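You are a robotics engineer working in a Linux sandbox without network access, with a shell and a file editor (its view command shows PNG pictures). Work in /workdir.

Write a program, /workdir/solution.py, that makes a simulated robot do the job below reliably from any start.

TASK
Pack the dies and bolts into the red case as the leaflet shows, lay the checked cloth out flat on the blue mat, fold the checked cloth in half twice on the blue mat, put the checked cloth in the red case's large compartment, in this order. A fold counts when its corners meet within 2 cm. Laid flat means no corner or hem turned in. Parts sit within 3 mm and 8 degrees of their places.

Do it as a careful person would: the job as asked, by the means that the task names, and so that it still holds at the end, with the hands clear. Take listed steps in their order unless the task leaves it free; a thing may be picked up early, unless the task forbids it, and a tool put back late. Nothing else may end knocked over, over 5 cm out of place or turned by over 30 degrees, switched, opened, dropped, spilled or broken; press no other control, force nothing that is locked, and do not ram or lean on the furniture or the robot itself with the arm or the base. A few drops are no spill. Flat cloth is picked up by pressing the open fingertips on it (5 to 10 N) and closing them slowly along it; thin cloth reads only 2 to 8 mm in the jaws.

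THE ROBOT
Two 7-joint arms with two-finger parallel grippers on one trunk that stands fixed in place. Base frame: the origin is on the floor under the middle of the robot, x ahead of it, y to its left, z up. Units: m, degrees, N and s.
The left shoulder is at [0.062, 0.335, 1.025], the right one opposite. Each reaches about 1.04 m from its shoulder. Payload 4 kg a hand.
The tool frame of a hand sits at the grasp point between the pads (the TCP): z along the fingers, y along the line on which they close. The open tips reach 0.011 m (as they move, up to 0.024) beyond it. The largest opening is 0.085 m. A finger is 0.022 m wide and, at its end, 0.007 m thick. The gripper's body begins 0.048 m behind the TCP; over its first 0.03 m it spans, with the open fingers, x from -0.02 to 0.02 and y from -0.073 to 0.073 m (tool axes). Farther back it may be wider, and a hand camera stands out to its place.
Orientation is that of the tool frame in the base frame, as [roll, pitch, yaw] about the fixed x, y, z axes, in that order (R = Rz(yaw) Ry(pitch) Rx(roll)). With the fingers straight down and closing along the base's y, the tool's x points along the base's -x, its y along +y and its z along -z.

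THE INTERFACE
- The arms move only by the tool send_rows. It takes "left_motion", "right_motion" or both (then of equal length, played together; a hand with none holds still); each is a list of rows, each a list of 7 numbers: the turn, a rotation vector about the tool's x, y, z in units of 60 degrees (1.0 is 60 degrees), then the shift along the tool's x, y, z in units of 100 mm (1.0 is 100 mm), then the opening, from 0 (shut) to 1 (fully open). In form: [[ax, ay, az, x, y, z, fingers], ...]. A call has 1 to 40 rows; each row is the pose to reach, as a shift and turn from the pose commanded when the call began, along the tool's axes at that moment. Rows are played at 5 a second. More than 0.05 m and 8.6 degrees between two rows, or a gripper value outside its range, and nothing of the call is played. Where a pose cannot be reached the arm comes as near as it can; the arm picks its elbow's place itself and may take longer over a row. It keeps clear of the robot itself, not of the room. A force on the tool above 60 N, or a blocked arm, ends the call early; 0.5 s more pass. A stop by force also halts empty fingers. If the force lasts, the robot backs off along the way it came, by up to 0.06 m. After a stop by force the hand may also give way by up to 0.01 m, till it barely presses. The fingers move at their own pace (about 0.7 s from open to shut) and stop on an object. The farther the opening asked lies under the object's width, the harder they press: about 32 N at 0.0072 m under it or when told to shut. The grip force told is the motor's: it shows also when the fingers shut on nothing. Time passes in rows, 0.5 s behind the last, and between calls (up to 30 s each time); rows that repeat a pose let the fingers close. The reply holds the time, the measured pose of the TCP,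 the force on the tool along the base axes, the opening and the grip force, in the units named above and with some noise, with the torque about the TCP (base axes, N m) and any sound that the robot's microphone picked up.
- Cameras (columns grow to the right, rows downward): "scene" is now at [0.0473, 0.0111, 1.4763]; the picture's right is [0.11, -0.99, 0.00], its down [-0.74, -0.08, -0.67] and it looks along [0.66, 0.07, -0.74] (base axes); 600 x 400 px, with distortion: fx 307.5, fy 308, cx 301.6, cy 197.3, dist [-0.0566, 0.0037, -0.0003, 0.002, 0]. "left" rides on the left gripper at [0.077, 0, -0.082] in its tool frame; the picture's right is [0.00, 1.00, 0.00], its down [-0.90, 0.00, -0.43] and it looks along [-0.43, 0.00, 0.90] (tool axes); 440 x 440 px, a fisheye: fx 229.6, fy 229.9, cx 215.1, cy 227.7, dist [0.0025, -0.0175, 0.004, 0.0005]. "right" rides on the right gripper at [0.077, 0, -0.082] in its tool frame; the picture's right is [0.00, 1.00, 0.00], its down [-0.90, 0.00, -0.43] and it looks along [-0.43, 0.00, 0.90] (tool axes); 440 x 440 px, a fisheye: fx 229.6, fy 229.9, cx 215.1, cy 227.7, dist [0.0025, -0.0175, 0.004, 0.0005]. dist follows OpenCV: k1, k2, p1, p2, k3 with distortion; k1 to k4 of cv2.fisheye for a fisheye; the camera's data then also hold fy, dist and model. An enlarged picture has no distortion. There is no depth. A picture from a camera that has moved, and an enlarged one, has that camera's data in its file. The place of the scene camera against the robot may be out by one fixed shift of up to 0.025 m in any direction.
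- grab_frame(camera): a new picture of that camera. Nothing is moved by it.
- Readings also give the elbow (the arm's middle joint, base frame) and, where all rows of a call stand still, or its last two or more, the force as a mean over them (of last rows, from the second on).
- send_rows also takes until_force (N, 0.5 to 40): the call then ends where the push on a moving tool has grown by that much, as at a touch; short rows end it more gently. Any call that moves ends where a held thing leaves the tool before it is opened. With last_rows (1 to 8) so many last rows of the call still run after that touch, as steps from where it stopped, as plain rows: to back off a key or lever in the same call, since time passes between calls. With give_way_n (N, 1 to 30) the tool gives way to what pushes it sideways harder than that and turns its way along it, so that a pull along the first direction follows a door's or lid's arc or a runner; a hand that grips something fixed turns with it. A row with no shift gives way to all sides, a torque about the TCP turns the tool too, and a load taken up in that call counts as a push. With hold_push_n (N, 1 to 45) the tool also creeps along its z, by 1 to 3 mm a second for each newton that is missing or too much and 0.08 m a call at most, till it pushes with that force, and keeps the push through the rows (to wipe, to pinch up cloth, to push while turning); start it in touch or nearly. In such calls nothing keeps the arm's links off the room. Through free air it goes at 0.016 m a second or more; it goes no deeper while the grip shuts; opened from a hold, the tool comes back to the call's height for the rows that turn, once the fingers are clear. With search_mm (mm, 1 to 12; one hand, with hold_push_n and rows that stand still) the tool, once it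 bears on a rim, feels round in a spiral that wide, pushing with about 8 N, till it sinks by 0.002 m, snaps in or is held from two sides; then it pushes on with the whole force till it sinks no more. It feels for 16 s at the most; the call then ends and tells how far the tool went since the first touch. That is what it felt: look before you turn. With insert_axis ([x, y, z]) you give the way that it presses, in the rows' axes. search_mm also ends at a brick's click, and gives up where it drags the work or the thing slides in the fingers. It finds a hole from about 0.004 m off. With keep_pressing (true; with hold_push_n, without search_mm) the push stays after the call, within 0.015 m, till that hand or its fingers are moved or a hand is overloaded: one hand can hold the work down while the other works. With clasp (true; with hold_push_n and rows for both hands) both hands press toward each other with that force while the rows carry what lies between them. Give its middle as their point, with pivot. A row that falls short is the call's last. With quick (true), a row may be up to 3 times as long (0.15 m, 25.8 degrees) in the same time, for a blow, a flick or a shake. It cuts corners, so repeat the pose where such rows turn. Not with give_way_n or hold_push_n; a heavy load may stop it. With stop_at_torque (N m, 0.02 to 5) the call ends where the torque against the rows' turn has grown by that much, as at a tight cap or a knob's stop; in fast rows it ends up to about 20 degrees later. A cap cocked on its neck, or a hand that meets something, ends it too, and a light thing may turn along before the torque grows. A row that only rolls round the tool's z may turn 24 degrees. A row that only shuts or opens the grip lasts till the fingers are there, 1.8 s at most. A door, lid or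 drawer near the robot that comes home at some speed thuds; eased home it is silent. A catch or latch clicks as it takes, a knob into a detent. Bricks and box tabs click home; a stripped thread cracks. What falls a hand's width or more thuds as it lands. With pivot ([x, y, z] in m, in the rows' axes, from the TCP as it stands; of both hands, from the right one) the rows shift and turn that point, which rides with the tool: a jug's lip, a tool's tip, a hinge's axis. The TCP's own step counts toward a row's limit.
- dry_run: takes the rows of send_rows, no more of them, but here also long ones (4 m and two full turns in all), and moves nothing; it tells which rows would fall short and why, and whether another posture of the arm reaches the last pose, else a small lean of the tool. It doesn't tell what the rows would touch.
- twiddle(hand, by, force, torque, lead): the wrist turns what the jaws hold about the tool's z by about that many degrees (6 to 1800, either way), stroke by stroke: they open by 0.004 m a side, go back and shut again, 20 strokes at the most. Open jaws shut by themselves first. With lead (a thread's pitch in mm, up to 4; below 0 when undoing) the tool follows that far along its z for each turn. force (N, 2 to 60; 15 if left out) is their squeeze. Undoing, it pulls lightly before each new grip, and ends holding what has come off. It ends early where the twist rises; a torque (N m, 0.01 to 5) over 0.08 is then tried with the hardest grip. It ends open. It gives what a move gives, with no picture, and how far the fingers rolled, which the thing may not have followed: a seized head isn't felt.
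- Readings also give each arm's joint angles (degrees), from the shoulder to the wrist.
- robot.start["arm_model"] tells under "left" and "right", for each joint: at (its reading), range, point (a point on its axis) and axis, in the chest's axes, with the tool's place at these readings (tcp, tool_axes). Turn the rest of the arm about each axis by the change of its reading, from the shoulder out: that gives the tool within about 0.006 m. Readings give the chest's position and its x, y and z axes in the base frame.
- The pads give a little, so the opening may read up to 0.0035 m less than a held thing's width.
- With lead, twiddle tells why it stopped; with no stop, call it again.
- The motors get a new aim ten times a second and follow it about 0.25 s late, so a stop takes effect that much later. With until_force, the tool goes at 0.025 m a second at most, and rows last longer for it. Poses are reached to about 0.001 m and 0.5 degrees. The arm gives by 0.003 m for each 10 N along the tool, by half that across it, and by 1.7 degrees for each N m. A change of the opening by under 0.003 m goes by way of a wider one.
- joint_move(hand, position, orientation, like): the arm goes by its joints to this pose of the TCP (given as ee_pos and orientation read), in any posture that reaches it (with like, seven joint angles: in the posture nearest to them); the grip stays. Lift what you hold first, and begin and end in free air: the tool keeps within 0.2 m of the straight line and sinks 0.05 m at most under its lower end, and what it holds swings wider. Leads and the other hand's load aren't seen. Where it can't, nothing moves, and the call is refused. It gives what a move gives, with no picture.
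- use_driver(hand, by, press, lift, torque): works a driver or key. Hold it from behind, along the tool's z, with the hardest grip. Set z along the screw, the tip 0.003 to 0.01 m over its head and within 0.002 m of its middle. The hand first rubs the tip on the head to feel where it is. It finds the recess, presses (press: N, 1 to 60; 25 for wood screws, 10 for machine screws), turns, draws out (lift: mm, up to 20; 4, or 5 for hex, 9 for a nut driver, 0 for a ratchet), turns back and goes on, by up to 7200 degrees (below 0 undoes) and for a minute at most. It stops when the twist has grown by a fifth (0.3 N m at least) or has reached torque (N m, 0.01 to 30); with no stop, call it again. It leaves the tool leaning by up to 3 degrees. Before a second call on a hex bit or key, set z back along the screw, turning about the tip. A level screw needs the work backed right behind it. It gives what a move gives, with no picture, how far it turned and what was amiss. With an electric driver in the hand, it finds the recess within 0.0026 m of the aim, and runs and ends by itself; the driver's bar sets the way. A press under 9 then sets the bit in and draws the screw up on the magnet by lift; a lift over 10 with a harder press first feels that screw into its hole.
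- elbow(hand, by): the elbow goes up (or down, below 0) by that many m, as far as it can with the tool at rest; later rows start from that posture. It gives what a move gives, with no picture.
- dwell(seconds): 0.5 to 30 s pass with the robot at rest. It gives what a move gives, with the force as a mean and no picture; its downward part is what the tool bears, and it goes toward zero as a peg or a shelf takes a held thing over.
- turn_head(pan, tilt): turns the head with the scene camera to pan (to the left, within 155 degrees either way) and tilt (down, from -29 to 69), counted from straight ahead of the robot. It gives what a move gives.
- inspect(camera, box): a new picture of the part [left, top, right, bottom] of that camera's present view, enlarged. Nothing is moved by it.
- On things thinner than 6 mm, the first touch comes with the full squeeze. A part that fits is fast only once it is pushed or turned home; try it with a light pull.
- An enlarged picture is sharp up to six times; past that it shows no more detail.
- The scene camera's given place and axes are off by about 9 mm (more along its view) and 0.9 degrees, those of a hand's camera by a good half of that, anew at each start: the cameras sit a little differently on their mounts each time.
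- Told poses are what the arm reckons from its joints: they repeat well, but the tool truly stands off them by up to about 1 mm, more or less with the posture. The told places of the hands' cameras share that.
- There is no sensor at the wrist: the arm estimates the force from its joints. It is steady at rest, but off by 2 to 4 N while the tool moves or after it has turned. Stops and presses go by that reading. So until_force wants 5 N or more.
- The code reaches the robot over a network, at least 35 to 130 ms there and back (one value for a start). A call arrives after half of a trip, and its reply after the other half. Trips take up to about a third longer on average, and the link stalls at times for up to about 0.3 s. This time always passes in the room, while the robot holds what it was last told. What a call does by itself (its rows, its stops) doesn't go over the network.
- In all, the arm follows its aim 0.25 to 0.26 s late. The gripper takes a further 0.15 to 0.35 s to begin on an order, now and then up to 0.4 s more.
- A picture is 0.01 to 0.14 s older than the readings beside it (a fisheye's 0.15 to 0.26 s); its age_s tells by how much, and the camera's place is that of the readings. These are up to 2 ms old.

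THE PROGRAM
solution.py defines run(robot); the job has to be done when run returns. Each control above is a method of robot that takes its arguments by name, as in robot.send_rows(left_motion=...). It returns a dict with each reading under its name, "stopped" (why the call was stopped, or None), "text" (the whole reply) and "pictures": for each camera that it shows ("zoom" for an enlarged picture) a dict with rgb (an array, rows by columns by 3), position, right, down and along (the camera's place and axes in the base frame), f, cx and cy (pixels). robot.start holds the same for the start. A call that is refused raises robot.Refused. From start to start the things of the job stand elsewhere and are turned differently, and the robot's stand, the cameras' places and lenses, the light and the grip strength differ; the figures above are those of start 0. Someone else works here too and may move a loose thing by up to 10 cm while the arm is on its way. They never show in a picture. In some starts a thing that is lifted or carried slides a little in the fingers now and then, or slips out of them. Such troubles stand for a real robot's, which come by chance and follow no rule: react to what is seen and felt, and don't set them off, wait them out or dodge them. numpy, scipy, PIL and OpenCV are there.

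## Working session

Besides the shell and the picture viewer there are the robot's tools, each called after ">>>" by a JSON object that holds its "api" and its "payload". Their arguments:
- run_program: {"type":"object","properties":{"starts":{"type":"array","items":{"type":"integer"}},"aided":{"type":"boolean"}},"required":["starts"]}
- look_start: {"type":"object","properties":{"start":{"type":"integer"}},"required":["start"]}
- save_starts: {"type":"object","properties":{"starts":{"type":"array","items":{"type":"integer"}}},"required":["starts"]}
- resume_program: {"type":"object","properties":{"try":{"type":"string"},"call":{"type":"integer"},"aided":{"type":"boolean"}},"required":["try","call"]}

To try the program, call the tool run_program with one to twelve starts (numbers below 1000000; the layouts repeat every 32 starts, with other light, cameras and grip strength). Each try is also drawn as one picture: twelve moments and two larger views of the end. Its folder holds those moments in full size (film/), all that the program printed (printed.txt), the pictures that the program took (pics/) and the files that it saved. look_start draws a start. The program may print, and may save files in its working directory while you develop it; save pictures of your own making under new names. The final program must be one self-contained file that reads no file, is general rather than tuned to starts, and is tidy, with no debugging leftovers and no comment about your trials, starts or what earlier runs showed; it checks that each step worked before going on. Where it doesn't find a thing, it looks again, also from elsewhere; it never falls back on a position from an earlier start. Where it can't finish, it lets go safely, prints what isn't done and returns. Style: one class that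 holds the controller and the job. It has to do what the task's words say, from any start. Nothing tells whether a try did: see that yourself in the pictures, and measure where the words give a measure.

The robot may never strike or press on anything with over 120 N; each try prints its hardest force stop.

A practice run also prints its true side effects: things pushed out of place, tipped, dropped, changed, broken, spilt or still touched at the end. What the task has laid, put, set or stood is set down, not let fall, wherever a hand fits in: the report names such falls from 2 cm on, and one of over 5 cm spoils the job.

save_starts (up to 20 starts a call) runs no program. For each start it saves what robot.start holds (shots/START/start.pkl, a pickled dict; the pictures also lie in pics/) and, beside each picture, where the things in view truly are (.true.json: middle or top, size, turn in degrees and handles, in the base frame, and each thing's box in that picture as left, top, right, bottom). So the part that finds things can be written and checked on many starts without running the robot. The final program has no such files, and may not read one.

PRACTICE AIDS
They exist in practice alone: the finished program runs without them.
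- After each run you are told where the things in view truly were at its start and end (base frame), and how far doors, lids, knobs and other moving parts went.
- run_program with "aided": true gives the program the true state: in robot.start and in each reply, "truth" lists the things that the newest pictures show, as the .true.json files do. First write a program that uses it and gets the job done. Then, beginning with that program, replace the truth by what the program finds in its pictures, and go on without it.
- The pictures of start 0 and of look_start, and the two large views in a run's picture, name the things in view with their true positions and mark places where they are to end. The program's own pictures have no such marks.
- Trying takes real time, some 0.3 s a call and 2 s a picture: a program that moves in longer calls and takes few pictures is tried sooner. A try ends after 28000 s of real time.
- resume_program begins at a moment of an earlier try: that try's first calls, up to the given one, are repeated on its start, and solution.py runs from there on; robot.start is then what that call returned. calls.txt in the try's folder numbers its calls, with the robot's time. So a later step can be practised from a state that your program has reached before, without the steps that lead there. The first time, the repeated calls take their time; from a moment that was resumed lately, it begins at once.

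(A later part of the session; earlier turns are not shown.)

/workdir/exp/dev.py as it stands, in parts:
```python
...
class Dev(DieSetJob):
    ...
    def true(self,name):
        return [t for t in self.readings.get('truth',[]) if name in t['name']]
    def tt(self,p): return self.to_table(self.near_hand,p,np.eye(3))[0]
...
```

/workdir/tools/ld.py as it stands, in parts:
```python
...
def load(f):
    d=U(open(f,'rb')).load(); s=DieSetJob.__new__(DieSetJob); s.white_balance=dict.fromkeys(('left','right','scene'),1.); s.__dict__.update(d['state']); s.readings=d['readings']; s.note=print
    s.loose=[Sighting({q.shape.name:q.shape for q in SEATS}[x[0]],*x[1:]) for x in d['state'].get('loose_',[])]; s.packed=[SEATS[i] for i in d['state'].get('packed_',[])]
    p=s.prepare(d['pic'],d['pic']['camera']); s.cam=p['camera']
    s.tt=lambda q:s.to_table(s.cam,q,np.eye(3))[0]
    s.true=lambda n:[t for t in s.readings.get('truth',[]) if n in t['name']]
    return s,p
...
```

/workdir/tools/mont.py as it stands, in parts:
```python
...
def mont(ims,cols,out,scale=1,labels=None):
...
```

>>> {"api": "run_program", "payload": {"starts": [64,65,67,68,69,71,74,80,84,86,88,94], "aided": true}}

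```text
start 64: the program ran to its end; ended at 1241 s after 493 calls; force stops 0; side effects: none; picture: runs/031_start64/film.png
truly, at the start (base frame, m): small socket die middle [0.655, 0.153, 0.753], turned -171.0 degrees; small spigot die middle [0.769, 0.407, 0.751], turned -178.0 degrees; medium socket die middle [0.614, 0.371, 0.752], turned 76.0 degrees; medium spigot die middle [0.58, 0.11, 0.754], turned -173.0 degrees; large socket die middle [0.65, 0.44, 0.753], turned 52.0 degrees; large spigot die middle [0.711, 0.267, 0.753], turned -32.0 degrees; die bolt middle [0.615, 0.311, 0.761], turned -170.0 degrees; die bolt middle [0.56, 0.465, 0.761], turned -113.0 degrees; checked cloth middle [0.848, 0.346, 0.755], its own corners [[0.811, 0.43, 0.741], [0.884, 0.404, 0.746], [0.824, 0.227, 0.743], [0.753, 0.37, 0.742]], 31% lying open; blue mat top [0.697, 0.06, 0.742], turned -90.0 degrees; red case's large compartment top [0.629, -0.245, 0.744], turned -90.0 degrees; red die case middle [0.692, -0.245, 0.752], turned -90.0 degrees
truly, at the end (base frame, m): small socket die middle [0.812, -0.183, 0.755], turned -138.0 degrees; small spigot die middle [0.753, -0.184, 0.755], turned 51.0 degrees; medium socket die middle [0.812, -0.236, 0.756], turned -41.0 degrees; medium spigot die middle [0.753, -0.235, 0.756], turned 154.0 degrees; large socket die middle [0.811, -0.297, 0.757], turned -92.0 degrees; large spigot die middle [0.753, -0.298, 0.757], turned -73.0 degrees; die bolt middle [0.782, -0.265, 0.765], turned 146.0 degrees; die bolt middle [0.783, -0.209, 0.765], turned 103.0 degrees; checked cloth middle [0.671, 0.082, 0.746], its own corners [[0.552, 0.211, 0.745], [0.781, 0.2, 0.744], [0.788, -0.005, 0.743],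 [0.56, -0.019, 0.743]], 87% lying open; blue mat top [0.697, 0.06, 0.742], turned -90.0 degrees; red case's large compartment top [0.629, -0.245, 0.744], turned -90.0 degrees; red die case middle [0.692, -0.245, 0.752], turned -90.0 degrees; leaflet middle [1.022, 0.086, 0.873], turned -85.0 degrees
EXC

start 65: the program ran to its end; ended at 1200 s after 487 calls; force stops 0; side effects: none; picture: runs/031_start65/film.png
truly, at the start (base frame, m): small socket die middle [0.167, 0.716, 0.751], turned -154.0 degrees; small spigot die middle [0.481, 0.532, 0.753], turned 2.0 degrees; medium socket die middle [0.358, 0.434, 0.754], turned 153.0 degrees; medium spigot die middle [0.104, 0.66, 0.752], turned 18.0 degrees; large socket die middle [0.258, 0.803, 0.753], turned 177.0 degrees; large spigot die middle [0.2, 0.635, 0.753], turned -6.0 degrees; die bolt middle [0.233, 0.566, 0.761], turned 160.0 degrees; die bolt middle [0.391, 0.56, 0.763], turned -30.0 degrees; checked cloth middle [0.35, 0.816, 0.755], its own corners [[0.283, 0.87, 0.746], [0.345, 0.889, 0.745], [0.389, 0.705, 0.741], [0.277, 0.795, 0.768]], 28% lying open; blue mat top [0.486, 0.5, 0.742], turned -45.0 degrees; red case's large compartment top [0.653, 0.236, 0.744], turned -45.0 degrees
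truly, at the end (base frame, m): small socket die middle [0.738, 0.408, 0.755], turned 129.0 degrees; small spigot die middle [0.697, 0.368, 0.755], turned 12.0 degrees; medium socket die middle [0.776, 0.373, 0.756], turned -161.0 degrees; medium spigot die middle [0.734, 0.33, 0.756], turned 176.0 degrees; large socket die middle [0.819, 0.329, 0.757], turned 25.0 degrees; large spigot die middle [0.778, 0.287, 0.757], turned -149.0 degrees; die bolt middle [0.736, 0.371, 0.765], turned 36.0 degrees; die bolt middle [0.776, 0.331, 0.765], turned -34.0 degrees; checked cloth middle [0.474, 0.459, 0.747], its own corners [[0.649, 0.446, 0.749], [0.462, 0.594, 0.765], [0.362, 0.466, 0.743], [0.5, 0.358, 0.743]], 75% lying open; blue mat top [0.486, 0.5, 0.742], turned -45.0 degrees; red case's large compartment top [0.653, 0.236, 0.744], turned -45.0 degrees; red die case middle [0.698, 0.28, 0.752], turned -45.0 degrees; leaflet middle [0.698, 0.784, 0.873], turned -26.0 degrees
EXC

start 67: the program ran to its end; ended at 1351 s after 955 calls; force stops 0; side effects: none; picture: runs/031_start67/film.png
truly, at the start (base frame, m): small socket die middle [0.595, -0.172, 0.751], turned 19.0 degrees; small spigot die middle [0.677, -0.402, 0.753], turned -65.0 degrees; medium socket die middle [0.712, -0.081, 0.752], turned -159.0 degrees; medium spigot die middle [0.572, -0.36, 0.754], turned 55.0 degrees; large socket die middle [0.49, -0.336, 0.755], turned -139.0 degrees; large spigot die middle [0.645, -0.203, 0.753], turned -49.0 degrees; die bolt middle [0.696, -0.169, 0.761], turned 50.0 degrees; die bolt middle [0.654, -0.267, 0.761], turned 162.0 degrees; checked cloth middle [0.81, -0.406, 0.758], its own corners [[0.845, -0.317, 0.749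], [0.862, -0.386, 0.743], [0.704, -0.448, 0.743], [0.797, -0.326, 0.741]], 30% lying open; blue mat top [0.535, -0.45, 0.742], turned -135.0 degrees; red case's large compartment top [0.272, -0.618, 0.744], turned -135.0 degrees; red die case middle [0.316, -0.663, 0.752], turned -135.0 degrees; leaflet middle [0.753, -0.76, 0.873], turned -125.0 degrees
truly, at the end (base frame, m): small socket die middle [0.468, -0.68, 0.755], turned -123.0 degrees; small spigot die middle [0.426, -0.639, 0.755], turned -117.0 degrees; medium spigot die middle [0.39, -0.676, 0.756], turned 7.0 degrees; large socket die middle [0.387, -0.761, 0.757], turned -122.0 degrees; large spigot die middle [0.453, -0.389, 0.759], turned -93.0 degrees; die bolt middle [0.696, -0.169, 0.761], turned 50.0 degrees; die bolt middle [0.654, -0.267, 0.761], turned 162.0 degrees; checked cloth middle [0.591, -0.557, 0.75], its own corners [[0.696, -0.493, 0.743], [0.713, -0.52, 0.743], [0.515, -0.487, 0.743], [0.518, -0.513, 0.745]], 34% lying open; blue mat top [0.535, -0.45, 0.742], turned -135.0 degrees; red case's large compartment top [0.294, -0.595, 0.744], turned -135.0 degrees
EXC

start 68: the program ran to its end; ended at 1343 s after 520 calls; force stops 1, the hardest at 60 N; side effects: none; picture: runs/031_start68/film.png
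truly, at the start (base frame, m): small socket die middle [0.692, 0.46, 0.751], turned -163.0 degrees; small spigot die middle [0.568, 0.158, 0.753], turned 110.0 degrees; medium socket die middle [0.516, 0.31, 0.752], turned 93.0 degrees; medium spigot die middle [0.736, 0.265, 0.752], turned -91.0 degrees; large socket die middle [0.615, 0.418, 0.753], turned -166.0 degrees; large spigot die middle [0.609, 0.29, 0.753], turned 169.0 degrees; die bolt middle [0.552, 0.371, 0.761], turned 34.0 degrees; die bolt middle [0.74, 0.352, 0.761], turned -72.0 degrees; checked cloth middle [0.851, 0.351, 0.758], its own corners [[0.829, 0.436, 0.744], [0.881, 0.409, 0.743], [0.794, 0.253, 0.741], [0.768, 0.373, 0.741]], 27% lying open; blue mat top [0.697, 0.06, 0.742], turned -90.0 degrees; red case's large compartment top [0.629, -0.245, 0.744], turned -90.0 degrees; red die case middle [0.692, -0.245, 0.752], turned -90.0 degrees
truly, at the end (base frame, m): small socket die middle [0.812, -0.184, 0.755], turned -62.0 degrees; small spigot die middle [0.753, -0.184, 0.755], turned 62.0 degrees; medium socket die middle [0.812, -0.236, 0.756], turned 39.0 degrees; medium spigot die middle [0.753, -0.235, 0.756], turned -172.0 degrees; large socket die middle [0.813, -0.297, 0.757], turned 94.0 degrees; large spigot die middle [0.753, -0.298, 0.757], turned 125.0 degrees; die bolt middle [0.783, -0.208, 0.765], turned -38.0 degrees; die bolt middle [0.783, -0.265, 0.765], turned 171.0 degrees; checked cloth middle [0.679, 0.049, 0.744], its own corners [[0.54, -0.079, 0.744], [0.779, -0.055, 0.764], [0.815, 0.177, 0.744], [0.569, 0.171, 0.743]], 93% lying open; blue mat top [0.697, 0.06, 0.742], turned -90.0 degrees; red case's large compartment top [0.629, -0.245, 0.744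], turned -90.0 degrees; red die case middle [0.692, -0.245, 0.752], turned -90.0 degrees
EXC

start 69: the program ran to its end; ended at 774 s after 315 calls; force stops 0; side effects: none; picture: runs/031_start69/film.png
truly, at the start (base frame, m): small socket die middle [0.592, -0.2, 0.751], turned 176.0 degrees; small spigot die middle [0.518, -0.204, 0.751], turned 150.0 degrees; medium socket die middle [0.492, -0.404, 0.754], turned -176.0 degrees; medium spigot die middle [0.487, -0.273, 0.754], turned 97.0 degrees; large socket die middle [0.663, -0.156, 0.753], turned 10.0 degrees; large spigot die middle [0.786, -0.28, 0.753], turned -60.0 degrees; die bolt middle [0.615, -0.281, 0.761], turned 22.0 degrees; die bolt middle [0.686, -0.209, 0.761], turned -25.0 degrees; checked cloth middle [0.815, -0.399, 0.759], its own corners [[0.868, -0.315, 0.744], [0.87, -0.389, 0.744], [0.72, -0.411, 0.741], [0.76, -0.322, 0.741]], 28% lying open; blue mat top [0.5, -0.486, 0.742], turned -135.0 degrees; red case's large compartment top [0.236, -0.653, 0.744], turned -135.0 degrees; red die case middle [0.281, -0.698, 0.752], turned -135.0 degrees; leaflet middle [0.756, -0.761, 0.873], turned -123.0 degrees
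truly, at the end (base frame, m): small socket die middle [0.409, -0.739, 0.755], turned 41.0 degrees; small spigot die middle [0.368, -0.698, 0.755], turned 113.0 degrees; medium socket die middle [0.372, -0.776, 0.756], turned -147.0 degrees; medium spigot die middle [0.331, -0.735, 0.756], turned 3.0 degrees; large socket die middle [0.328, -0.82, 0.757], turned -21.0 degrees; large spigot die middle [0.287, -0.777, 0.757], turned -152.0 degrees; die bolt middle [0.332, -0.777, 0.765], turned -42.0 degrees; die bolt middle [0.371, -0.736, 0.765], turned -59.0 degrees; checked cloth middle [0.236, -0.66, 0.749], its own corners [[0.218, -0.583, 0.75], [0.234, -0.583, 0.766], [0.246, -0.565, 0.758], [0.246, -0.573, 0.744]], 26% lying open; blue mat top [0.5, -0.486, 0.742], turned -135.0 degrees; red case's large compartment top [0.236, -0.653, 0.744], turned -135.0 degrees; red die case middle [0.281, -0.698, 0.752], turned -135.0 degrees
The parts are packed, and the cloth lies folded in the case.

start 71: the program ran to its end; ended at 655 s after 300 calls; force stops 0; side effects: none; picture: runs/031_start71/film.png
truly, at the start (base frame, m): small socket die middle [0.731, 0.3, 0.751], turned -147.0 degrees; small spigot die middle [0.557, 0.25, 0.752], turned -169.0 degrees; medium socket die middle [0.696, 0.134, 0.754], turned -175.0 degrees; medium spigot die middle [0.696, 0.229, 0.754], turned 180.0 degrees; large socket die middle [0.619, 0.326, 0.753], turned -88.0 degrees; large spigot die middle [0.686, 0.441, 0.753], turned -125.0 degrees; die bolt middle [0.581, 0.453, 0.761], turned -49.0 degrees; die bolt middle [0.508, 0.212, 0.761], turned -26.0 degrees; checked cloth middle [0.849, 0.273, 0.757], its own corners [[0.819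, 0.361, 0.743], [0.884, 0.325, 0.744], [0.816, 0.166, 0.743], [0.758, 0.283, 0.746]], 29% lying open; blue mat top [0.697, 0.06, 0.742], turned -90.0 degrees; red case's large compartment top [0.629, -0.245, 0.744], turned -90.0 degrees
truly, at the end (base frame, m): small socket die middle [0.812, -0.184, 0.755], turned -93.0 degrees; small spigot die middle [0.753, -0.184, 0.755], turned 142.0 degrees; medium socket die middle [0.813, -0.236, 0.756], turned 156.0 degrees; medium spigot die middle [0.753, -0.235, 0.756], turned 132.0 degrees; large socket die middle [0.811, -0.297, 0.757], turned -134.0 degrees; large spigot die middle [0.753, -0.298, 0.757], turned 104.0 degrees; die bolt middle [0.783, -0.209, 0.765], turned -175.0 degrees; die bolt middle [0.783, -0.265, 0.765], turned -71.0 degrees; checked cloth middle [0.625, -0.249, 0.748], its own corners [[0.564, -0.179, 0.749], [0.573, -0.204, 0.745], [0.566, -0.2, 0.75], [0.573, -0.181, 0.762]], 27% lying open; blue mat top [0.697, 0.06, 0.742], turned -90.0 degrees; red case's large compartment top [0.629, -0.245, 0.744], turned -90.0 degrees; red die case middle [0.692, -0.245, 0.752], turned -90.0 degrees
The parts are packed, and the cloth lies folded in the case.

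start 74: the program ran to its end; ended at 776 s after 366 calls; force stops 0; side effects: none; picture: runs/031_start74/film.png
truly, at the start (base frame, m): small socket die middle [0.77, 0.423, 0.751], turned -173.0 degrees; small spigot die middle [0.54, 0.462, 0.751], turned 65.0 degrees; medium socket die middle [0.685, 0.281, 0.752], turned -1.0 degrees; medium spigot die middle [0.612, 0.355, 0.752], turned -17.0 degrees; large socket die middle [0.522, 0.399, 0.753], turned -17.0 degrees; large spigot die middle [0.663, 0.187, 0.755], turned 98.0 degrees; die bolt middle [0.595, 0.261, 0.761], turned -132.0 degrees; die bolt middle [0.691, 0.434, 0.761], turned -51.0 degrees; checked cloth middle [0.805, 0.379, 0.755], its own corners [[0.787, 0.463, 0.743], [0.849, 0.435, 0.744], [0.772, 0.26, 0.741], [0.702, 0.401, 0.744]], 30% lying open; blue mat top [0.697, 0.06, 0.742], turned -90.0 degrees; red case's large compartment top [0.629, -0.245, 0.744], turned -90.0 degrees; red die case middle [0.692, -0.245, 0.752], turned -90.0 degrees
truly, at the end (base frame, m): small socket die middle [0.813, -0.185, 0.755], turned -143.0 degrees; small spigot die middle [0.753, -0.185, 0.755], turned -180.0 degrees; medium socket die middle [0.812, -0.237, 0.756], turned -37.0 degrees; medium spigot die middle [0.753, -0.237, 0.756], turned -73.0 degrees; large socket die middle [0.811, -0.299, 0.757], turned -176.0 degrees; large spigot die middle [0.752, -0.298, 0.757], turned 61.0 degrees; die bolt middle [0.782, -0.266, 0.765], turned -175.0 degrees; die bolt middle [0.783, -0.209, 0.765], turned -99.0 degrees; checked cloth middle [0.633, -0.269, 0.751], its own corners [[0.574, -0.189, 0.747], [0.564, -0.226, 0.745], [0.561, -0.226, 0.745], [0.585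, -0.205, 0.755]], 26% lying open; blue mat top [0.697, 0.06, 0.742], turned -90.0 degrees; red case's large compartment top [0.629, -0.246, 0.744], turned -90.0 degrees; red die case middle [0.692, -0.246, 0.752], turned -90.0 degrees
The parts are packed, and the cloth lies folded in the case.

start 80: the program ran to its end; ended at 1500 s after 489 calls; force stops 0; side effects: none; picture: runs/031_start80/film.png
truly, at the start (base frame, m): small socket die middle [0.557, 0.199, 0.753], turned -48.0 degrees; small spigot die middle [0.703, 0.174, 0.753], turned -117.0 degrees; medium socket die middle [0.72, 0.44, 0.752], turned 180.0 degrees; medium spigot die middle [0.659, 0.263, 0.752], turned 118.0 degrees; large socket die middle [0.555, 0.328, 0.753], turned -102.0 degrees; large spigot die middle [0.63, 0.431, 0.753], turned 102.0 degrees; die bolt middle [0.61, 0.308, 0.761], turned 154.0 degrees; die bolt middle [0.747, 0.266, 0.746], turned -31.0 degrees; checked cloth middle [0.828, 0.323, 0.758], its own corners [[0.821, 0.414, 0.741], [0.879, 0.381, 0.742], [0.772, 0.229, 0.743], [0.722, 0.326, 0.741]], 30% lying open; blue mat top [0.697, 0.06, 0.742], turned -90.0 degrees; red case's large compartment top [0.629, -0.245, 0.744], turned -90.0 degrees; red die case middle [0.692, -0.245, 0.752], turned -90.0 degrees
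truly, at the end (base frame, m): small socket die middle [0.812, -0.183, 0.755], turned -26.0 degrees; small spigot die middle [0.753, -0.184, 0.755], turned -148.0 degrees; medium socket die middle [0.812, -0.236, 0.756], turned 47.0 degrees; medium spigot die middle [0.753, -0.236, 0.756], turned 68.0 degrees; large socket die middle [0.812, -0.298, 0.757], turned -165.0 degrees; large spigot die middle [0.752, -0.298, 0.757], turned -11.0 degrees; die bolt middle [0.783, -0.266, 0.766], turned 121.0 degrees; die bolt middle [0.782, -0.208, 0.765], turned -138.0 degrees; checked cloth middle [0.828, 0.323, 0.758], its own corners [[0.821, 0.414, 0.741], [0.879, 0.381, 0.742], [0.772, 0.229, 0.743], [0.72, 0.322, 0.741]], 30% lying open; blue mat top [0.697, 0.06, 0.742], turned -90.0 degrees; red case's large compartment top [0.629, -0.245, 0.744], turned -90.0 degrees; red die case middle [0.692, -0.245, 0.752], turned -90.0 degrees
EXC

start 84: the program ran to its end; ended at 971 s after 469 calls; force stops 0; side effects: none; picture: runs/031_start84/film.png
truly, at the start (base frame, m): small socket die middle [0.513, 0.339, 0.751], turned 77.0 degrees; small spigot die middle [0.724, 0.444, 0.751], turned 44.0 degrees; medium socket die middle [0.552, 0.405, 0.752], turned 141.0 degrees; medium spigot die middle [0.58, 0.126, 0.754], turned 157.0 degrees; large socket die middle [0.577, 0.314, 0.753], turned -151.0 degrees; large spigot die middle [0.564, 0.206, 0.755], turned 10.0 degrees; die bolt middle [0.614, 0.446, 0.761], turned -124.0 degrees; die bolt middle [0.766, 0.421, 0.761], turned 21.0 degrees; checked cloth middle [0.84, 0.383, 0.757], its own corners [[0.799, 0.451, 0.741], [0.865, 0.441, 0.744], [0.846, 0.256, 0.741], [0.748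, 0.392, 0.744]], 29% lying open; blue mat top [0.697, 0.06, 0.742], turned -90.0 degrees; red case's large compartment top [0.629, -0.245, 0.744], turned -90.0 degrees; red die case middle [0.692, -0.245, 0.752], turned -90.0 degrees
truly, at the end (base frame, m): small socket die middle [0.812, -0.183, 0.755], turned -95.0 degrees; small spigot die middle [0.752, -0.183, 0.755], turned -121.0 degrees; medium socket die middle [0.812, -0.235, 0.756], turned 75.0 degrees; medium spigot die middle [0.753, -0.235, 0.756], turned 125.0 degrees; large socket die middle [0.812, -0.298, 0.757], turned 162.0 degrees; large spigot die middle [0.753, -0.298, 0.757], turned -33.0 degrees; die bolt middle [0.783, -0.209, 0.765], turned 66.0 degrees; die bolt middle [0.784, -0.265, 0.765], turned -108.0 degrees; checked cloth middle [0.628, -0.239, 0.749], its own corners [[0.553, -0.199, 0.746], [0.568, -0.173, 0.753], [0.566, -0.175, 0.752], [0.572, -0.18, 0.745]], 26% lying open; blue mat top [0.697, 0.06, 0.742], turned -90.0 degrees; red case's large compartment top [0.629, -0.245, 0.744], turned -90.0 degrees; red die case middle [0.692, -0.245, 0.752], turned -90.0 degrees
The parts are packed, and the cloth lies folded in the case.

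start 86: the program ran to its end; ended at 1237 s after 502 calls; force stops 0; side effects: dc cloth is still touched; picture: runs/031_start86/film.png
truly, at the start (base frame, m): small socket die middle [0.556, 0.17, 0.753], turned 147.0 degrees; small spigot die middle [0.688, 0.281, 0.751], turned -109.0 degrees; medium socket die middle [0.545, 0.435, 0.752], turned 165.0 degrees; medium spigot die middle [0.539, 0.311, 0.752], turned -112.0 degrees; large socket die middle [0.611, 0.307, 0.753], turned -6.0 degrees; large spigot die middle [0.627, 0.175, 0.755], turned 121.0 degrees; die bolt middle [0.628, 0.415, 0.761], turned -124.0 degrees; die bolt middle [0.74, 0.341, 0.761], turned 25.0 degrees; checked cloth middle [0.835, 0.363, 0.757], its own corners [[0.807, 0.45, 0.741], [0.858, 0.403, 0.741], [0.819, 0.248, 0.741], [0.735, 0.385, 0.741]], 33% lying open; blue mat top [0.697, 0.06, 0.742], turned -90.0 degrees; red case's large compartment top [0.629, -0.245, 0.744], turned -90.0 degrees; red die case middle [0.692, -0.245, 0.752], turned -90.0 degrees
truly, at the end (base frame, m): small socket die middle [0.813, -0.184, 0.755], turned 70.0 degrees; small spigot die middle [0.753, -0.184, 0.755], turned -136.0 degrees; medium socket die middle [0.812, -0.236, 0.756], turned -38.0 degrees; medium spigot die middle [0.753, -0.236, 0.756], turned -178.0 degrees; large socket die middle [0.811, -0.298, 0.757], turned -52.0 degrees; large spigot die middle [0.752, -0.298, 0.757], turned 82.0 degrees; die bolt middle [0.782, -0.21, 0.765], turned 131.0 degrees; die bolt middle [0.782, -0.264, 0.765], turned -49.0 degrees; checked cloth middle [0.623, 0.061, 0.746], its own corners [[0.563, 0.174, 0.75], [0.561, 0.177, 0.743], [0.56, -0.063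, 0.743], [0.564, -0.049, 0.744]], 45% lying open; blue mat top [0.697, 0.06, 0.742], turned -90.0 degrees; red case's large compartment top [0.629, -0.245, 0.744], turned -90.0 degrees; red die case middle [0.692, -0.246, 0.752], turned -90.0 degrees; leaflet middle [1.048, 0.035, 0.873], turned -101.0 degrees
EXC

start 88: the program ran to its end; ended at 1258 s after 512 calls; force stops 0; side effects: none; picture: runs/031_start88/film.png
truly, at the start (base frame, m): small socket die middle [0.588, 0.481, 0.751], turned 87.0 degrees; small spigot die middle [0.728, 0.531, 0.751], turned 86.0 degrees; medium socket die middle [0.775, 0.285, 0.754], turned 89.0 degrees; medium spigot die middle [0.731, 0.398, 0.752], turned -48.0 degrees; large socket die middle [0.665, 0.207, 0.755], turned 115.0 degrees; large spigot die middle [0.599, 0.422, 0.753], turned 150.0 degrees; die bolt middle [0.646, 0.512, 0.761], turned -145.0 degrees; die bolt middle [0.558, 0.532, 0.761], turned -76.0 degrees; checked cloth middle [0.852, 0.429, 0.757], its own corners [[0.823, 0.515, 0.747], [0.883, 0.501, 0.745], [0.844, 0.301, 0.743], [0.748, 0.437, 0.745]], 31% lying open; blue mat top [0.697, 0.16, 0.742], turned -90.0 degrees; red case's large compartment top [0.629, -0.145, 0.744], turned -90.0 degrees
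truly, at the end (base frame, m): small socket die middle [0.812, -0.084, 0.755], turned -3.0 degrees; small spigot die middle [0.753, -0.084, 0.755], turned 60.0 degrees; medium socket die middle [0.812, -0.136, 0.756], turned 2.0 degrees; medium spigot die middle [0.753, -0.136, 0.756], turned -113.0 degrees; large socket die middle [0.812, -0.199, 0.757], turned 85.0 degrees; large spigot die middle [0.753, -0.198, 0.757], turned 89.0 degrees; die bolt middle [0.783, -0.164, 0.765], turned 152.0 degrees; die bolt middle [0.783, -0.109, 0.765], turned -172.0 degrees; checked cloth middle [0.628, -0.143, 0.75], its own corners [[0.554, -0.112, 0.761], [0.579, -0.086, 0.747], [0.573, -0.079, 0.747], [0.563, -0.075, 0.75]], 27% lying open; blue mat top [0.697, 0.16, 0.742], turned -90.0 degrees; red case's large compartment top [0.629, -0.145, 0.744], turned -90.0 degrees
The parts are packed, and the cloth lies folded in the case.

start 94: the program ran to its end; ended at 1506 s after 439 calls; force stops 0; side effects: none; picture: runs/031_start94/film.png
truly, at the start (base frame, m): small socket die middle [0.704, 0.459, 0.751], turned -117.0 degrees; small spigot die middle [0.741, 0.282, 0.751], turned 76.0 degrees; medium socket die middle [0.762, 0.196, 0.754], turned 164.0 degrees; medium spigot die middle [0.541, 0.307, 0.752], turned -42.0 degrees; large socket die middle [0.548, 0.436, 0.753], turned 26.0 degrees; large spigot die middle [0.586, 0.37, 0.753], turned 7.0 degrees; die bolt middle [0.669, 0.353, 0.765], turned 69.0 degrees; die bolt middle [0.668, 0.185, 0.763], turned 135.0 degrees; checked cloth middle [0.839, 0.272, 0.758], its own corners [[0.821, 0.362, 0.748], [0.869, 0.321, 0.741], [0.783, 0.168, 0.743], [0.77, 0.333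, 0.741]], 32% lying open; blue mat top [0.697, 0.06, 0.742], turned -90.0 degrees; red case's large compartment top [0.629, -0.245, 0.744], turned -90.0 degrees; red die case middle [0.692, -0.245, 0.752], turned -90.0 degrees
truly, at the end (base frame, m): small socket die middle [0.812, -0.183, 0.755], turned 177.0 degrees; small spigot die middle [0.743, 0.266, 0.751], turned -15.0 degrees; medium socket die middle [0.812, -0.236, 0.756], turned 102.0 degrees; medium spigot die middle [0.541, 0.307, 0.752], turned -42.0 degrees; large socket die middle [0.812, -0.297, 0.757], turned -121.0 degrees; large spigot die middle [0.586, 0.37, 0.753], turned 7.0 degrees; die bolt middle [0.669, 0.353, 0.765], turned 69.0 degrees; die bolt middle [0.668, 0.185, 0.763], turned 135.0 degrees; checked cloth middle [0.823, 0.033, 0.755], its own corners [[0.778, 0.118, 0.743], [0.868, 0.147, 0.743], [0.82, 0.105, 0.743], [0.773, 0.047, 0.743]], 28% lying open; blue mat top [0.697, 0.06, 0.742], turned -90.0 degrees; red case's large compartment top [0.629, -0.245, 0.744], turned -90.0 degrees; red die case middle [0.692, -0.245, 0.752], turned -90.0 degrees
EXC
```

```bash
cd /workdir/tools; python3 ps.py 031 | sed -E 's/#[0-9]+:(..)Lp[0-9>]+c[0-9]+~mat C[0-9]+ L-?[0-4];/\1~/g' | cut -c1-900
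```

```text
64: CASE70 sv8 sO mO~ mO lO~ lO sP~ sP mP lP~ lP #164:boRp30>30c6 C54 H46(0,-1,1d) S44 L-0 Z34,0; bo~ #189:boRp24>24c8 C58 H48(-0,-0,-1d) S44 L-1 Z37,0; CASE48 [429s]
65: CASE67 sv8 sO sv8 #44:sOLp6>6c35 C67 H67(-2,2,-1d) S64 L6 STOP#58 F-2.3,1.1,-8 Z34,0; #60:mOLp24>24c13 C66 SLIP#72; CASE67 sv7 mO lO #123:sPLp24>24c3 STOP#129; <<an arm is held up (stopped i>> CASE61 sv5 sP mP lP bo #220:boLp24>24c8 C54 H46(-1,1,-0d) S51 L-2 Z38,0; CASE46 [436s]
67: CASE69 sv8 #33:sORp24>24c9 C64 SLIP#40; CASE70 sv8 sO #67:mORp-6>-6c44 C65 H72(-3,3,-1d) S45 L7 STOP#81 F-2.5,-1.2,-8 Z50,0; lO sP mP #128:lPRp24>24c5 C53 SLIP#135; CASE63 sv3 #147:lPRp24>24c15 C50 H16(4,-2,17d) S4 L-5; CASE62 #174:lPRp24>24c18 C21/22; sv3 #180:lPRp42>-41c269~mat C25/29; sv3 #186:lPRp-42>55c130~mat C7/13; sv3 #192:lPRp12>12c22 C17/17; sv3 #198:lPRp24>24c12 C19/19; sv3 #204:lPRp60>-37c300~mat C13/13; sv3 #210:lPLp-36>61c232~mat C8/12; sv3 #218:lPRp-42>55c148~mat C32/32; sv3 #224:lPRp-36>61c133~mat C6/19; <<the large spigot die does no>> CASE65 sv2 sv2 sv3 #271:lPRp18>18c36 C21/22; sv3 #277:lPRp-36>61c162~mat C6/15; sv3 #283:lPRp-42>55c284~mat C7/10; sv3 #289:lPLp-42>55c146~mat C8/8; sv3 <<no plan large spigot die inf>> OOR#299 OOR#300 OOR#301 OOR#302 OOR#303 OOR#304 OOR#305 OOR#306 OOR#307 OOR#308 OOR#309 OOR#310 OOR#311 OOR#312 OOR#313 OOR#314 OOR#315 OOR#316 OOR#317
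68: CASE67 sv8 sO~ sO #60:mORp30>30c11 C76 SLIP#67; CASE65 sv7 mO lO~ lO sP mP~ mP lP bo~ #184:boRp24>24c9 C56 H43(-0,1,0d) S51 L1 Z31,0; bo~ #209:boRp24>24c5 C56 H41(2,-2,-1d) S49 L3 Z35,0; CASE47 [475s]
69: CASE70 sv8 sO mO lO sP #107:mPRp-6>-6c91 C57 H54(-1,1,-2d) S44 L-0 Z38,0; lP #137:boRp18>18c6 C53 H39(-0,1,0d) S43 L-1 Z32,0; #152:boRp24>24c3 C54 H45(-2,3,-0d) S46 L-4 Z34,0; CASE45 [358s]
71: CASE69 sv8 sO~ sO mO lO #89:sPRp24>24c2 C46/46 H56(-2,1,-5d) S49 L-0 Z53,0; mP lP~ lP #144:boRp24>24c0 C53 H45(0,0,-0d) S45 L-1 Z37,0; bo~ #169:boRp24>24c8 C55 H48(-1,3,0d) S51 L-3 Z36,0; CASE48 [361s]
74: CASE69 sv7 sv8 sO~ sO mO~ mO lO~ lO sP~ sP mP~ mP lP #196:boRp24>24c0 C54 H36(-0,0,0d) S44 L-1 Z25,0 H37(-0,0,-0d) S46 L-2 Z31,0; bo~ #230:boRp24>24c7 C54 H38(-2,1,0d) S48 L-2 Z29,0 H37(-1,1,-0d) S48 L-3 Z30,0 H37(-1,1,0d) S48 L-4 Z30,0; CASE45 [520s]
80: CASE69 sv7 sO mO~ mO lO sP mP lP~ lP #144:boRp30>30c6 C51 H43(-7,-2,-9d) S48 L15 STOP#158 F-4.2,0.8,-20 Z28,0 H62(-7,7,0d) S45 L4 Z43,0; sv0 sv1 #177:boLp24>24c379~mat C45/45 L-2; #189:boLp-36>48c112~mat C58 L4; #199:boRp24>24c7 C53 H44(0,0,-0d) S49 L-1 Z38,0; CASE45 sv1 #224:boRp24>24c0 C30/30; sv0 sv1 #234:boLp60>-24c262~mat C18/18; sv1 <<no plan bolt inf>> sv0 sv1 #248:boLp18>18c443~mat C16/17; sv0 sv0 sv0 sv1 <<no plan bolt inf>> sv0 sv0 sv0 sv1 #283:boLp-24>60c271~mat C21/21; sv0 sv0 sv0 sv0 sv0 sv0 sv0 sv0 sv1 #322:boLp-18>66c292~mat C17/17; sv1 <<no plan bolt inf>> sv1 <<no plan bolt inf>> sv0 sv0 sv0 sv1 <<no plan bolt inf>> sv0 sv0 sv0 sv0 sv0 sv0 sv0 sv0 sv1 <<no plan bolt inf>> <<the bolt does not go into it>> CASE46 sv0 sv0 sv0 sv0 sv1 <<no plan bolt inf>> sv0 sv0 sv0 sv0 sv0 sv0 sv0 sv0 sv1 #460:boLp30>30c399~mat C16/16; sv0 sv0 sv0 sv0 sv0 sv0 [1500s]
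84: CASE69 sv8 #34:sOLp24>24c53~mat C65 STOP#37 STOP#38; sv8 sO~ sO mO~ #78:mORp24>24c11 C3/4; sv7 mO lO sP~ sP mP lP bo~ #179:boRp24>24c3 C54 H38(-1,1,-0d) S49 L-2 Z28,0 H40(0,1,2d) S51 L-3 Z28,0 H39(-0,0,-0d) S51 L-4 Z27,0 L-1; CASE63 #222:boRp24>24c6 C56 H38(0,0,1d) S45 L-0 Z27,0 H39(0,0,0d) S47 L-1 Z29,0 H38(-0,0,-0d) S47 L-1 Z27,0 L0; CASE63 #265:boRp30>30c12 C54 H44(1,1,1d) S49 L-0 Z32,0; #280:boLp36>36c68~mat C53 SLIP#290 L-7; #292:boRp24>24c2 C14/14; sv1 #302:boRp-36>48c109~mat C44/44 L0; #312:boRp24>24c7 C55 H38(-0,1,-0d) S46 L-2 Z28,0 H38(-1,-0,0d) S46 L-2 Z28,0 H38(0,0,0d) S46 L-2 Z28,0 L-1; CASE55 #355:boRp18>18c20 C58 H40(0,1,-1d) S45 L0 Z32,0; CASE47 [712s]
86: CASE66 sv8 #33:sORp24>24c13 C67 H59(-2,2,1d) S65 L7 STOP#47 F-0.3,0.2,-7 Z53,0; mO~ mO lO sP~ sP #116:mPRp30>30c11 C57 SLIP#123; CASE62 sv4 mP lP bo~ #175:boRp24>24c5 C57 H44(-0,0,-0d) S48 L-0 Z33,0; bo~ #200:boRp24>24c7 C56 H43(-0,0,0d) S49 L-1 Z30,0 H44(1,-1,-0d) S48 L1 Z34,0; CASE50 [436s]
88: CASE69 sv8 sO~ sO mO~ mO lO #98:sPLp24>24c53~mat C55 SLIP#105; sv4 sv5 #115:sPLp18>18c123~mat C23/25; sv5 #121:sPLp24>24c115~mat C23/29; sv5 #127:sPLp60>-21c319~mat C61/61 L1; #137:sPLp-42>56c131~mat C57 L3; sP mP~ mP lP~ lP bo~ #229:boRp24>24c2 C55 H38(0,0,0d) S45 L-1 Z35,0; bo~ #254:boRp24>24c5 C55 H42(0,0,-0d) S44 L-0 Z36,0; CASE49 [597s]
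94: CASE72 sv7 sv8 sO~ sO mO~ mO #103:lOLp30>30c65~mat C74 SLIP#110; sv6 lO #131:sPLp24>24c50~mat C61 SLIP#138; sv5 #144:sPLp60>-21c319~mat C33/33; sv5 #150:sPLp60>-21c356~mat C18/30; sv5 #156:sPRp60>-21c333~mat C34/34; sv5 #162:sPLp24>24c64~mat C19/25; sv5 #168:sPLp18>18c63~mat C15/22; sv5 #174:sPLp-36>63c137~mat C19/19; sv5 #180:sPLp60>-21c379~mat C24/29; sv5 #186:sPLp24>24c169~mat C26/26; sv5 #192:sPLp6>6c230~mat C25/25; sv5 #198:sPLp60>-21c358~mat C34/34; <<the small spigot die does no>> CASE63 sv4 sv4 sv5 #242:sPRp60>-21c371~mat C24/33; sv4 sv5 #252:sPLp-36>63c243~mat C8/9; sv5 #259:sPLp24>24c378~mat C16/35; sv4 sv4 sv4 sv5 <<no plan small spigot die inf>> sv4 sv4 sv4 sv4 sv5 <<no plan small spigot die inf>> sv4 sv4 sv4 sv4 sv5 #317:sPLp-36>63c260~mat C10/22; sv4 sv4 sv4 sv4 sv5 #342:sPRp60>-39c292~mat C29/29; sv5 #348:sPRp18>18c257~mat C14/14; sv5 #354:sPRp-36>63c289~mat C16/16; sv
```

```bash
cd /workdir/tools && grep -a " VAR" ../runs/031*/log.txt | sed -E 's/.*start([0-9]+).*VAR/\1:/' | tr '\n' ' '; echo; python3 cs.py 031 | sed -E 's/ w[0-9.]+\/[0-9.]+ s/ s/g; s/ w[0-9.]+\/[0-9.]+ \|/ |/g; s/\(# [^)]*\)+ TimeoutError: cap//'
```

```text
64: 54 65: 24 67: 24 68: 54 69: 54 71: 54 74: 54 80: 54 84: 54 86: 54 88: 24 94: 54 
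031_start64 |#215 0.31 w7.6 |#226 0.32 f118 p0.84 s77 |#237 0.59 f112 p0.85 s148 |#246 0.68 f71 p0.92 s137 |#257 0.75 f66 p0.87 s175 |#266 0.83 f32 |#272 0.94 f19 |#278 0.98 f8 |#284 1.0 f19 |#290 0.96 f16 p1.00 s189 |#299 0.93 f24 |#305 0.97 f15 |#311 0.97 f7 |#317 0.98 f5 FOLD |#326 0.49 <6,7> <8,8> f9 w2.0 FOLD |#337 0.35 <1,1> f28 |#339 0.35 <1,1> f101 p0.84 s66 |#348 0.29 f152 p0.13 s92 |#357 0.32 f163 p0.49 s221 |#366 0.61 f92 p0.70 s163 |#376 0.82 f50 |#382 0.96 f13 |#388 0.97 f9 |#394 0.97 f19 |#400 0.97 f5 FOLD |#408 0.5 <9,9> <11,14> f8 w2.0 FOLD |#419 0.25 <9,9> <9,9> <10,10> <13,13> <21,21> <22,22> f15 |#421 0.25 <9,9> <9,9> <10,10> <13,13> <21,21> <22,22> f106 p0.84 w2.5/5.9 (#425 12 (right hand): the held thing left the tool; the commanded) (#426 6 (left hand): the arm was blocked (hand on the other arm); ) << an arm is held up (stopped in>> |#434 0.23 f152 p0.86 s199 |#445 0.52 f99 p0.96 s190 |#454 0.82 f30 |#460 0.87 f31 |#466 0.87 f27 p0.70 s170 |#475 0.73 f53 p1.00 s191 |#484 0.79 f38 p1.00 s188 |#493 0.87 f37 (# .move(ways, step):) TimeoutError: cap [494 1240s 3301r
031_start65 |#243 0.28 w5.5 |#252 0.3 f111 p0.81 s136 |#263 0.64 f71 p0.84 s194 |#272 0.92 f19 |#278 0.97 f9 |#284 0.98 f6 FOLD |#292 0.51 <2,2> <7,7> f6 w2.5 FOLD |#304 0.3 <5,5> <17,18> f42 |#306 0.3 <5,5> <17,18> f99 p0.83 w2.1/2.1 (#310 35 (right hand): the held thing left the tool; the commanded) s68! (#312 13 (left hand): the arm was blocked (hand on the other arm);) << an arm is held up (stopped in>> |#320 0.23 w6.8 |#339 0.26 f144 p0.48 |#345 0.23 f145 p0.63 |#351 0.23 f154 p0.67 s139 |#360 0.3 f144 p0.70 s152 |#369 0.74 f55 p0.97 s177 |#378 0.79 f42 p0.82 s196 |#387 0.92 f25 |#389 0.92 f25 |#391 0.92 f25 p1.00 s204 |#401 0.77 f48 p1.00 s192 |#410 0.88 f38 |#412 0.88 f38 |#414 0.88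 f38 p1.00 |#420 0.89 f24 |#422 0.89 f24 |#424 0.89 f24 p1.00 s206! |#433 0.37 f170 p0.32 s263 |#442 0.6 f121 p0.98 s212 |#451 0.66 f54 p0.91 s136 |#460 0.72 f85 p0.86 s99 |#469 0.67 f128 p0.61 s158 |#478 0.78 f61 p0.20 s162 |#487 0.75 f53 p0.20 (# .move(ways, step):) TimeoutError: cap [488 1200s 3302r
031_start68 |#235 0.27 w2.1 |#247 0.33 f129 p0.81 s66 |#256 0.5 f120 p0.78 s136 |#265 0.75 f64 p0.79 s178 |#276 0.83 f44 |#283 0.86 f23 |#289 0.91 f20 |#295 0.96 f14 |#301 0.96 f12 |#307 0.96 f11 FOLD |#315 0.5 <4,5> <16,20> f8 w2.9 FOLD |#326 0.37 <15,20> f86 |#328 0.37 <15,20> f98 p0.84 w1.1/1.5 (#332 6 (left hand): the force on the tool passed its limit at 60 ) << an arm is held up (stopped in>> |#340 0.33 f97 p0.86 s113 |#349 0.33 f128 p0.84 s104 |#359 0.35 f151 p0.85 s138 |#368 0.33 f145 p0.14 s252 |#379 0.58 f108 w2.1 |#387 0.46 f110 p0.85 s146 |#396 0.78 f43 p0.70 s179 |#405 0.85 f25 |#411 0.9 f25 |#417 0.91 f24 |#423 0.92 f23 |#429 0.91 f24 p0.70 s175 |#438 0.76 f60 p0.70 s176 |#447 0.86 f40 |#453 0.89 f28 |#459 0.93 f21 |#465 0.94 f25 |#471 0.91 f18 p0.70 s178 |#481 0.85 f31 |#487 0.91 f29 |#493 0.93 f22 |#499 0.91 f22 p0.70 s193 |#509 0.87 f29 |#515 0.91 f36 w1.5/1.5 TimeoutError: cap [521 1343s 3304r
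031_start69 |#175 0.28 w3.1 |#186 0.39 f94 p0.86 s119 |#196 0.55 f78 p0.70 s180 |#205 0.61 f86 p1.00 s164 |#214 0.71 f63 p0.90 |#221 0.68 f90 p0.99 s194 |#231 0.93 f21 |#237 0.95 f19 |#239 0.95 f18 p1.00 s188 |#248 0.85 f52 |#254 0.91 f24 |#260 0.94 f13 |#266 0.98 f12 |#272 0.98 f6 FOLD |#282 0.5 <11,11> <17,23> f4 w1.1 FOLD |#295 0.26 <4,4> <4,10> <7,11> <23,25> <25,25> <25,27> f9 w4.8 w2.5 STOW0.27,0.000 |#311 0 <8,16> <15,27> <17,23> <22,23> <30,31> <34,35> [315 774s 2037r
031_start71 |#192 0.29 w1.9 |#203 0.35 f108 p0.56 s96 |#212 0.64 f109 p1.00 s208 |#221 0.72 f66 p1.00 s191 |#230 0.84 f28 |#236 0.94 f19 |#243 0.96 f24 |#249 0.98 f11 |#255 0.99 f7 |#261 0.99 f6 FOLD |#269 0.51 <3,3> <8,8> f9 w1.9 FOLD |#280 0.27 <5,9> <6,7> <9,10> <21,21> <26,26> <30,30> f6 w4.7 w4.0 STOW0.26,0.000 |#296 0 <8,9> <9,16> <20,24> <21,21> <23,29> <27,27> [300 655s 1458r
031_start74 |#274 0.22 f123 p0.26 s162 |#283 0.48 f95 p0.99 s200 |#293 0.92 f30 |#299 0.97 f22 |#305 0.97 f9 |#311 0.98 f11 |#317 0.99 f7 FOLD |#325 0.51 <6,9> <7,7> f5 w1.5 FOLD w3.5/0.0 (#331 2 (right hand): the held thing left the tool; the commanded ) |#335 0.46 <7,7> <10,12> w2.9 FOLD |#346 0.26 <3,3> <17,17> <37,37> <38,38> <43,43> <45,45> f12 w4.0 w4.0 STOW0.27,0.000 |#362 0 <3,3> <19,21> <30,31> <32,33> <38,38> <39,39> [366 776s 1632r
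031_start84 |#378 0.29 w1.9 |#388 0.35 f92 p0.93 s220 |#397 0.83 f57 p1.00 s193 |#406 0.89 f21 |#412 0.92 f16 |#418 0.98 f7 |#424 0.98 f8 |#430 0.99 f6 FOLD |#438 0.5 <4,4> <15,21> f7 w2.6 FOLD |#449 0.25 <6,6> <7,7> <9,9> <14,14> <17,17> <22,22> f12 w3.8 w6.4 STOW0.27,0.000 |#465 0 <3,3> <8,10> <8,11> <27,27> <27,28> <30,31> [469 971s 2035r
031_start86 |#232 0.33 w8.0 |#241 0.32 f126 p0.43 |#247 0.31 f122 p0.42 |#253 0.29 f123 p0.56 s222 |#263 0.36 f146 p0.93 s205 |#272 0.65 f55 p0.65 s149 |#281 0.67 f65 p0.89 s167 |#293 0.8 f40 |#299 0.81 f40 |#305 0.95 f20 |#311 0.94 f11 |#317 0.97 f11 |#323 0.97 f13 |#329 0.97 f6 FOLD |#337 0.51 <5,5> <10,13> f8 w2.0 FOLD |#348 0.33 <15,18> f39 |#350 0.33 <15,18> f94 p0.84 s59 |#359 0.45 f133 p0.87 s98 |#368 0.66 f104 p0.94 s149 |#377 0.86 f40 |#383 0.91 f25 |#389 0.96 f7 FOLD |#397 0.49 <5,5> <8,8> f15 |#399 0.49 <5,5> <8,8> f99 p1.00 s192 |#408 0.48 f98 p1.00 s192 |#417 0.48 f101 p0.96 s170 |#426 0.44 f105 p0.80 s256 |#437 0.53 f113 p0.96 s165 |#446 0.85 f53 |#452 0.88 f44 |#458 0.89 f28 p0.88 |#464 0.85 f29 |#470 0.91 f18 |#476 0.96 f24 |#482 0.97 f13 |#488 0.95 f10 FOLD |#497 0.5 <1,8> <13,13> f10 w2.8 FOLD w6.8/5.6 TimeoutError: cap [503 1237s 3323r
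031_start88 |#277 0.31 w2.0 |#286 0.37 f107 p0.90 w2.7/1.7 (#291 16 (left hand): the held thing left the tool; the commanded ) s263! |#296 0.48 f155 p0.23 s156 |#305 0.66 f51 p0.70 s164 |#314 0.8 f42 |#325 0.9 f19 |#332 0.97 f12 |#338 0.98 f7 FOLD |#346 0.51 <3,3> <5,11> f6 w1.7 FOLD |#357 0.3 <11,13> <13,13> f42 |#359 0.3 <11,13> <13,13> f105 p0.45 s157 |#368 0.41 f115 p0.77 |#374 0.39 f117 p0.63 s152 |#383 0.5 f110 p0.86 s174 |#392 0.82 f44 |#398 0.89 f22 |#404 0.92 f16 |#410 0.89 f27 p1.00 s189 |#419 0.9 f20 |#425 0.93 f17 |#431 0.93 f22 p0.70 s165 |#440 0.84 f39 |#446 0.91 f19 |#453 0.93 f16 |#459 0.97 f15 w1.7/1.7 OOR#464 OOR#465 |#467 0.96 f10 |#473 0.98 f6 FOLD |#481 0.51 <8,21> <8,11> f10 w2.0 FOLD |#492 0.26 <6,25> <9,26> <12,13> <15,15> <21,28> <27,28> f12 w4.4 w2.7 STOW0.28,0.000 |#508 0 <9,9> <11,11> <19,20> <36,39> <38,40> <38,41> [512 1258s 2980r
```

```bash
cd /workdir/tools && cat > cf.py <<'E'
# cf.py cols scale RUN [lo hi]: looks at folded cloth, centred; true corners with heights
import sys; from ld import *
ims=[];lab=[];cols=int(sys.argv[1]);sc=float(sys.argv[2]); lo,hi=map(float,sys.argv[4:6]) if len(sys.argv)>4 else (0,.42); H=.11 if hi<.45 else .155
for d in sorted(glob.glob(f'/workdir/runs/{sys.argv[3]}*'),key=lambda d:int(d.split('start')[1])):
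    fold=False
    for l in open(d+'/log.txt'):
        if '] FOLD' in l: fold=True
        if '] CLOTH' in l and (fold or 'CLOTH 0 ' in l):
            fold=False; n=int(l.split()[0][1:]); s,p=load(f'{d}/p{n:03d}.pkl'); t=s.true('checked cloth')[0]; c=s.tt(t['centre'])[:2]
            if not lo<t['lies_open']<hi: continue
            im=top(s,p,c,H,.001/sc,.007); px=lambda q:(int((H+c[1]-q[1])*1000*sc),int((H+c[0]-q[0])*1000*sc))
            for q in t['own_corners']: q=s.tt(q); cv2.circle(im,px(q),3,(0,255,0) if q[2]>.0055 else (0,0,255),1)
            ims.append(im); lab.append(f"{d.split('start')[1]} #{n} {t['lies_open']}")
mont(ims,cols,'/workdir/view/a.png',1,lab)
E
python3 cf.py 6 1.15 031
```

```text
(no output)
```

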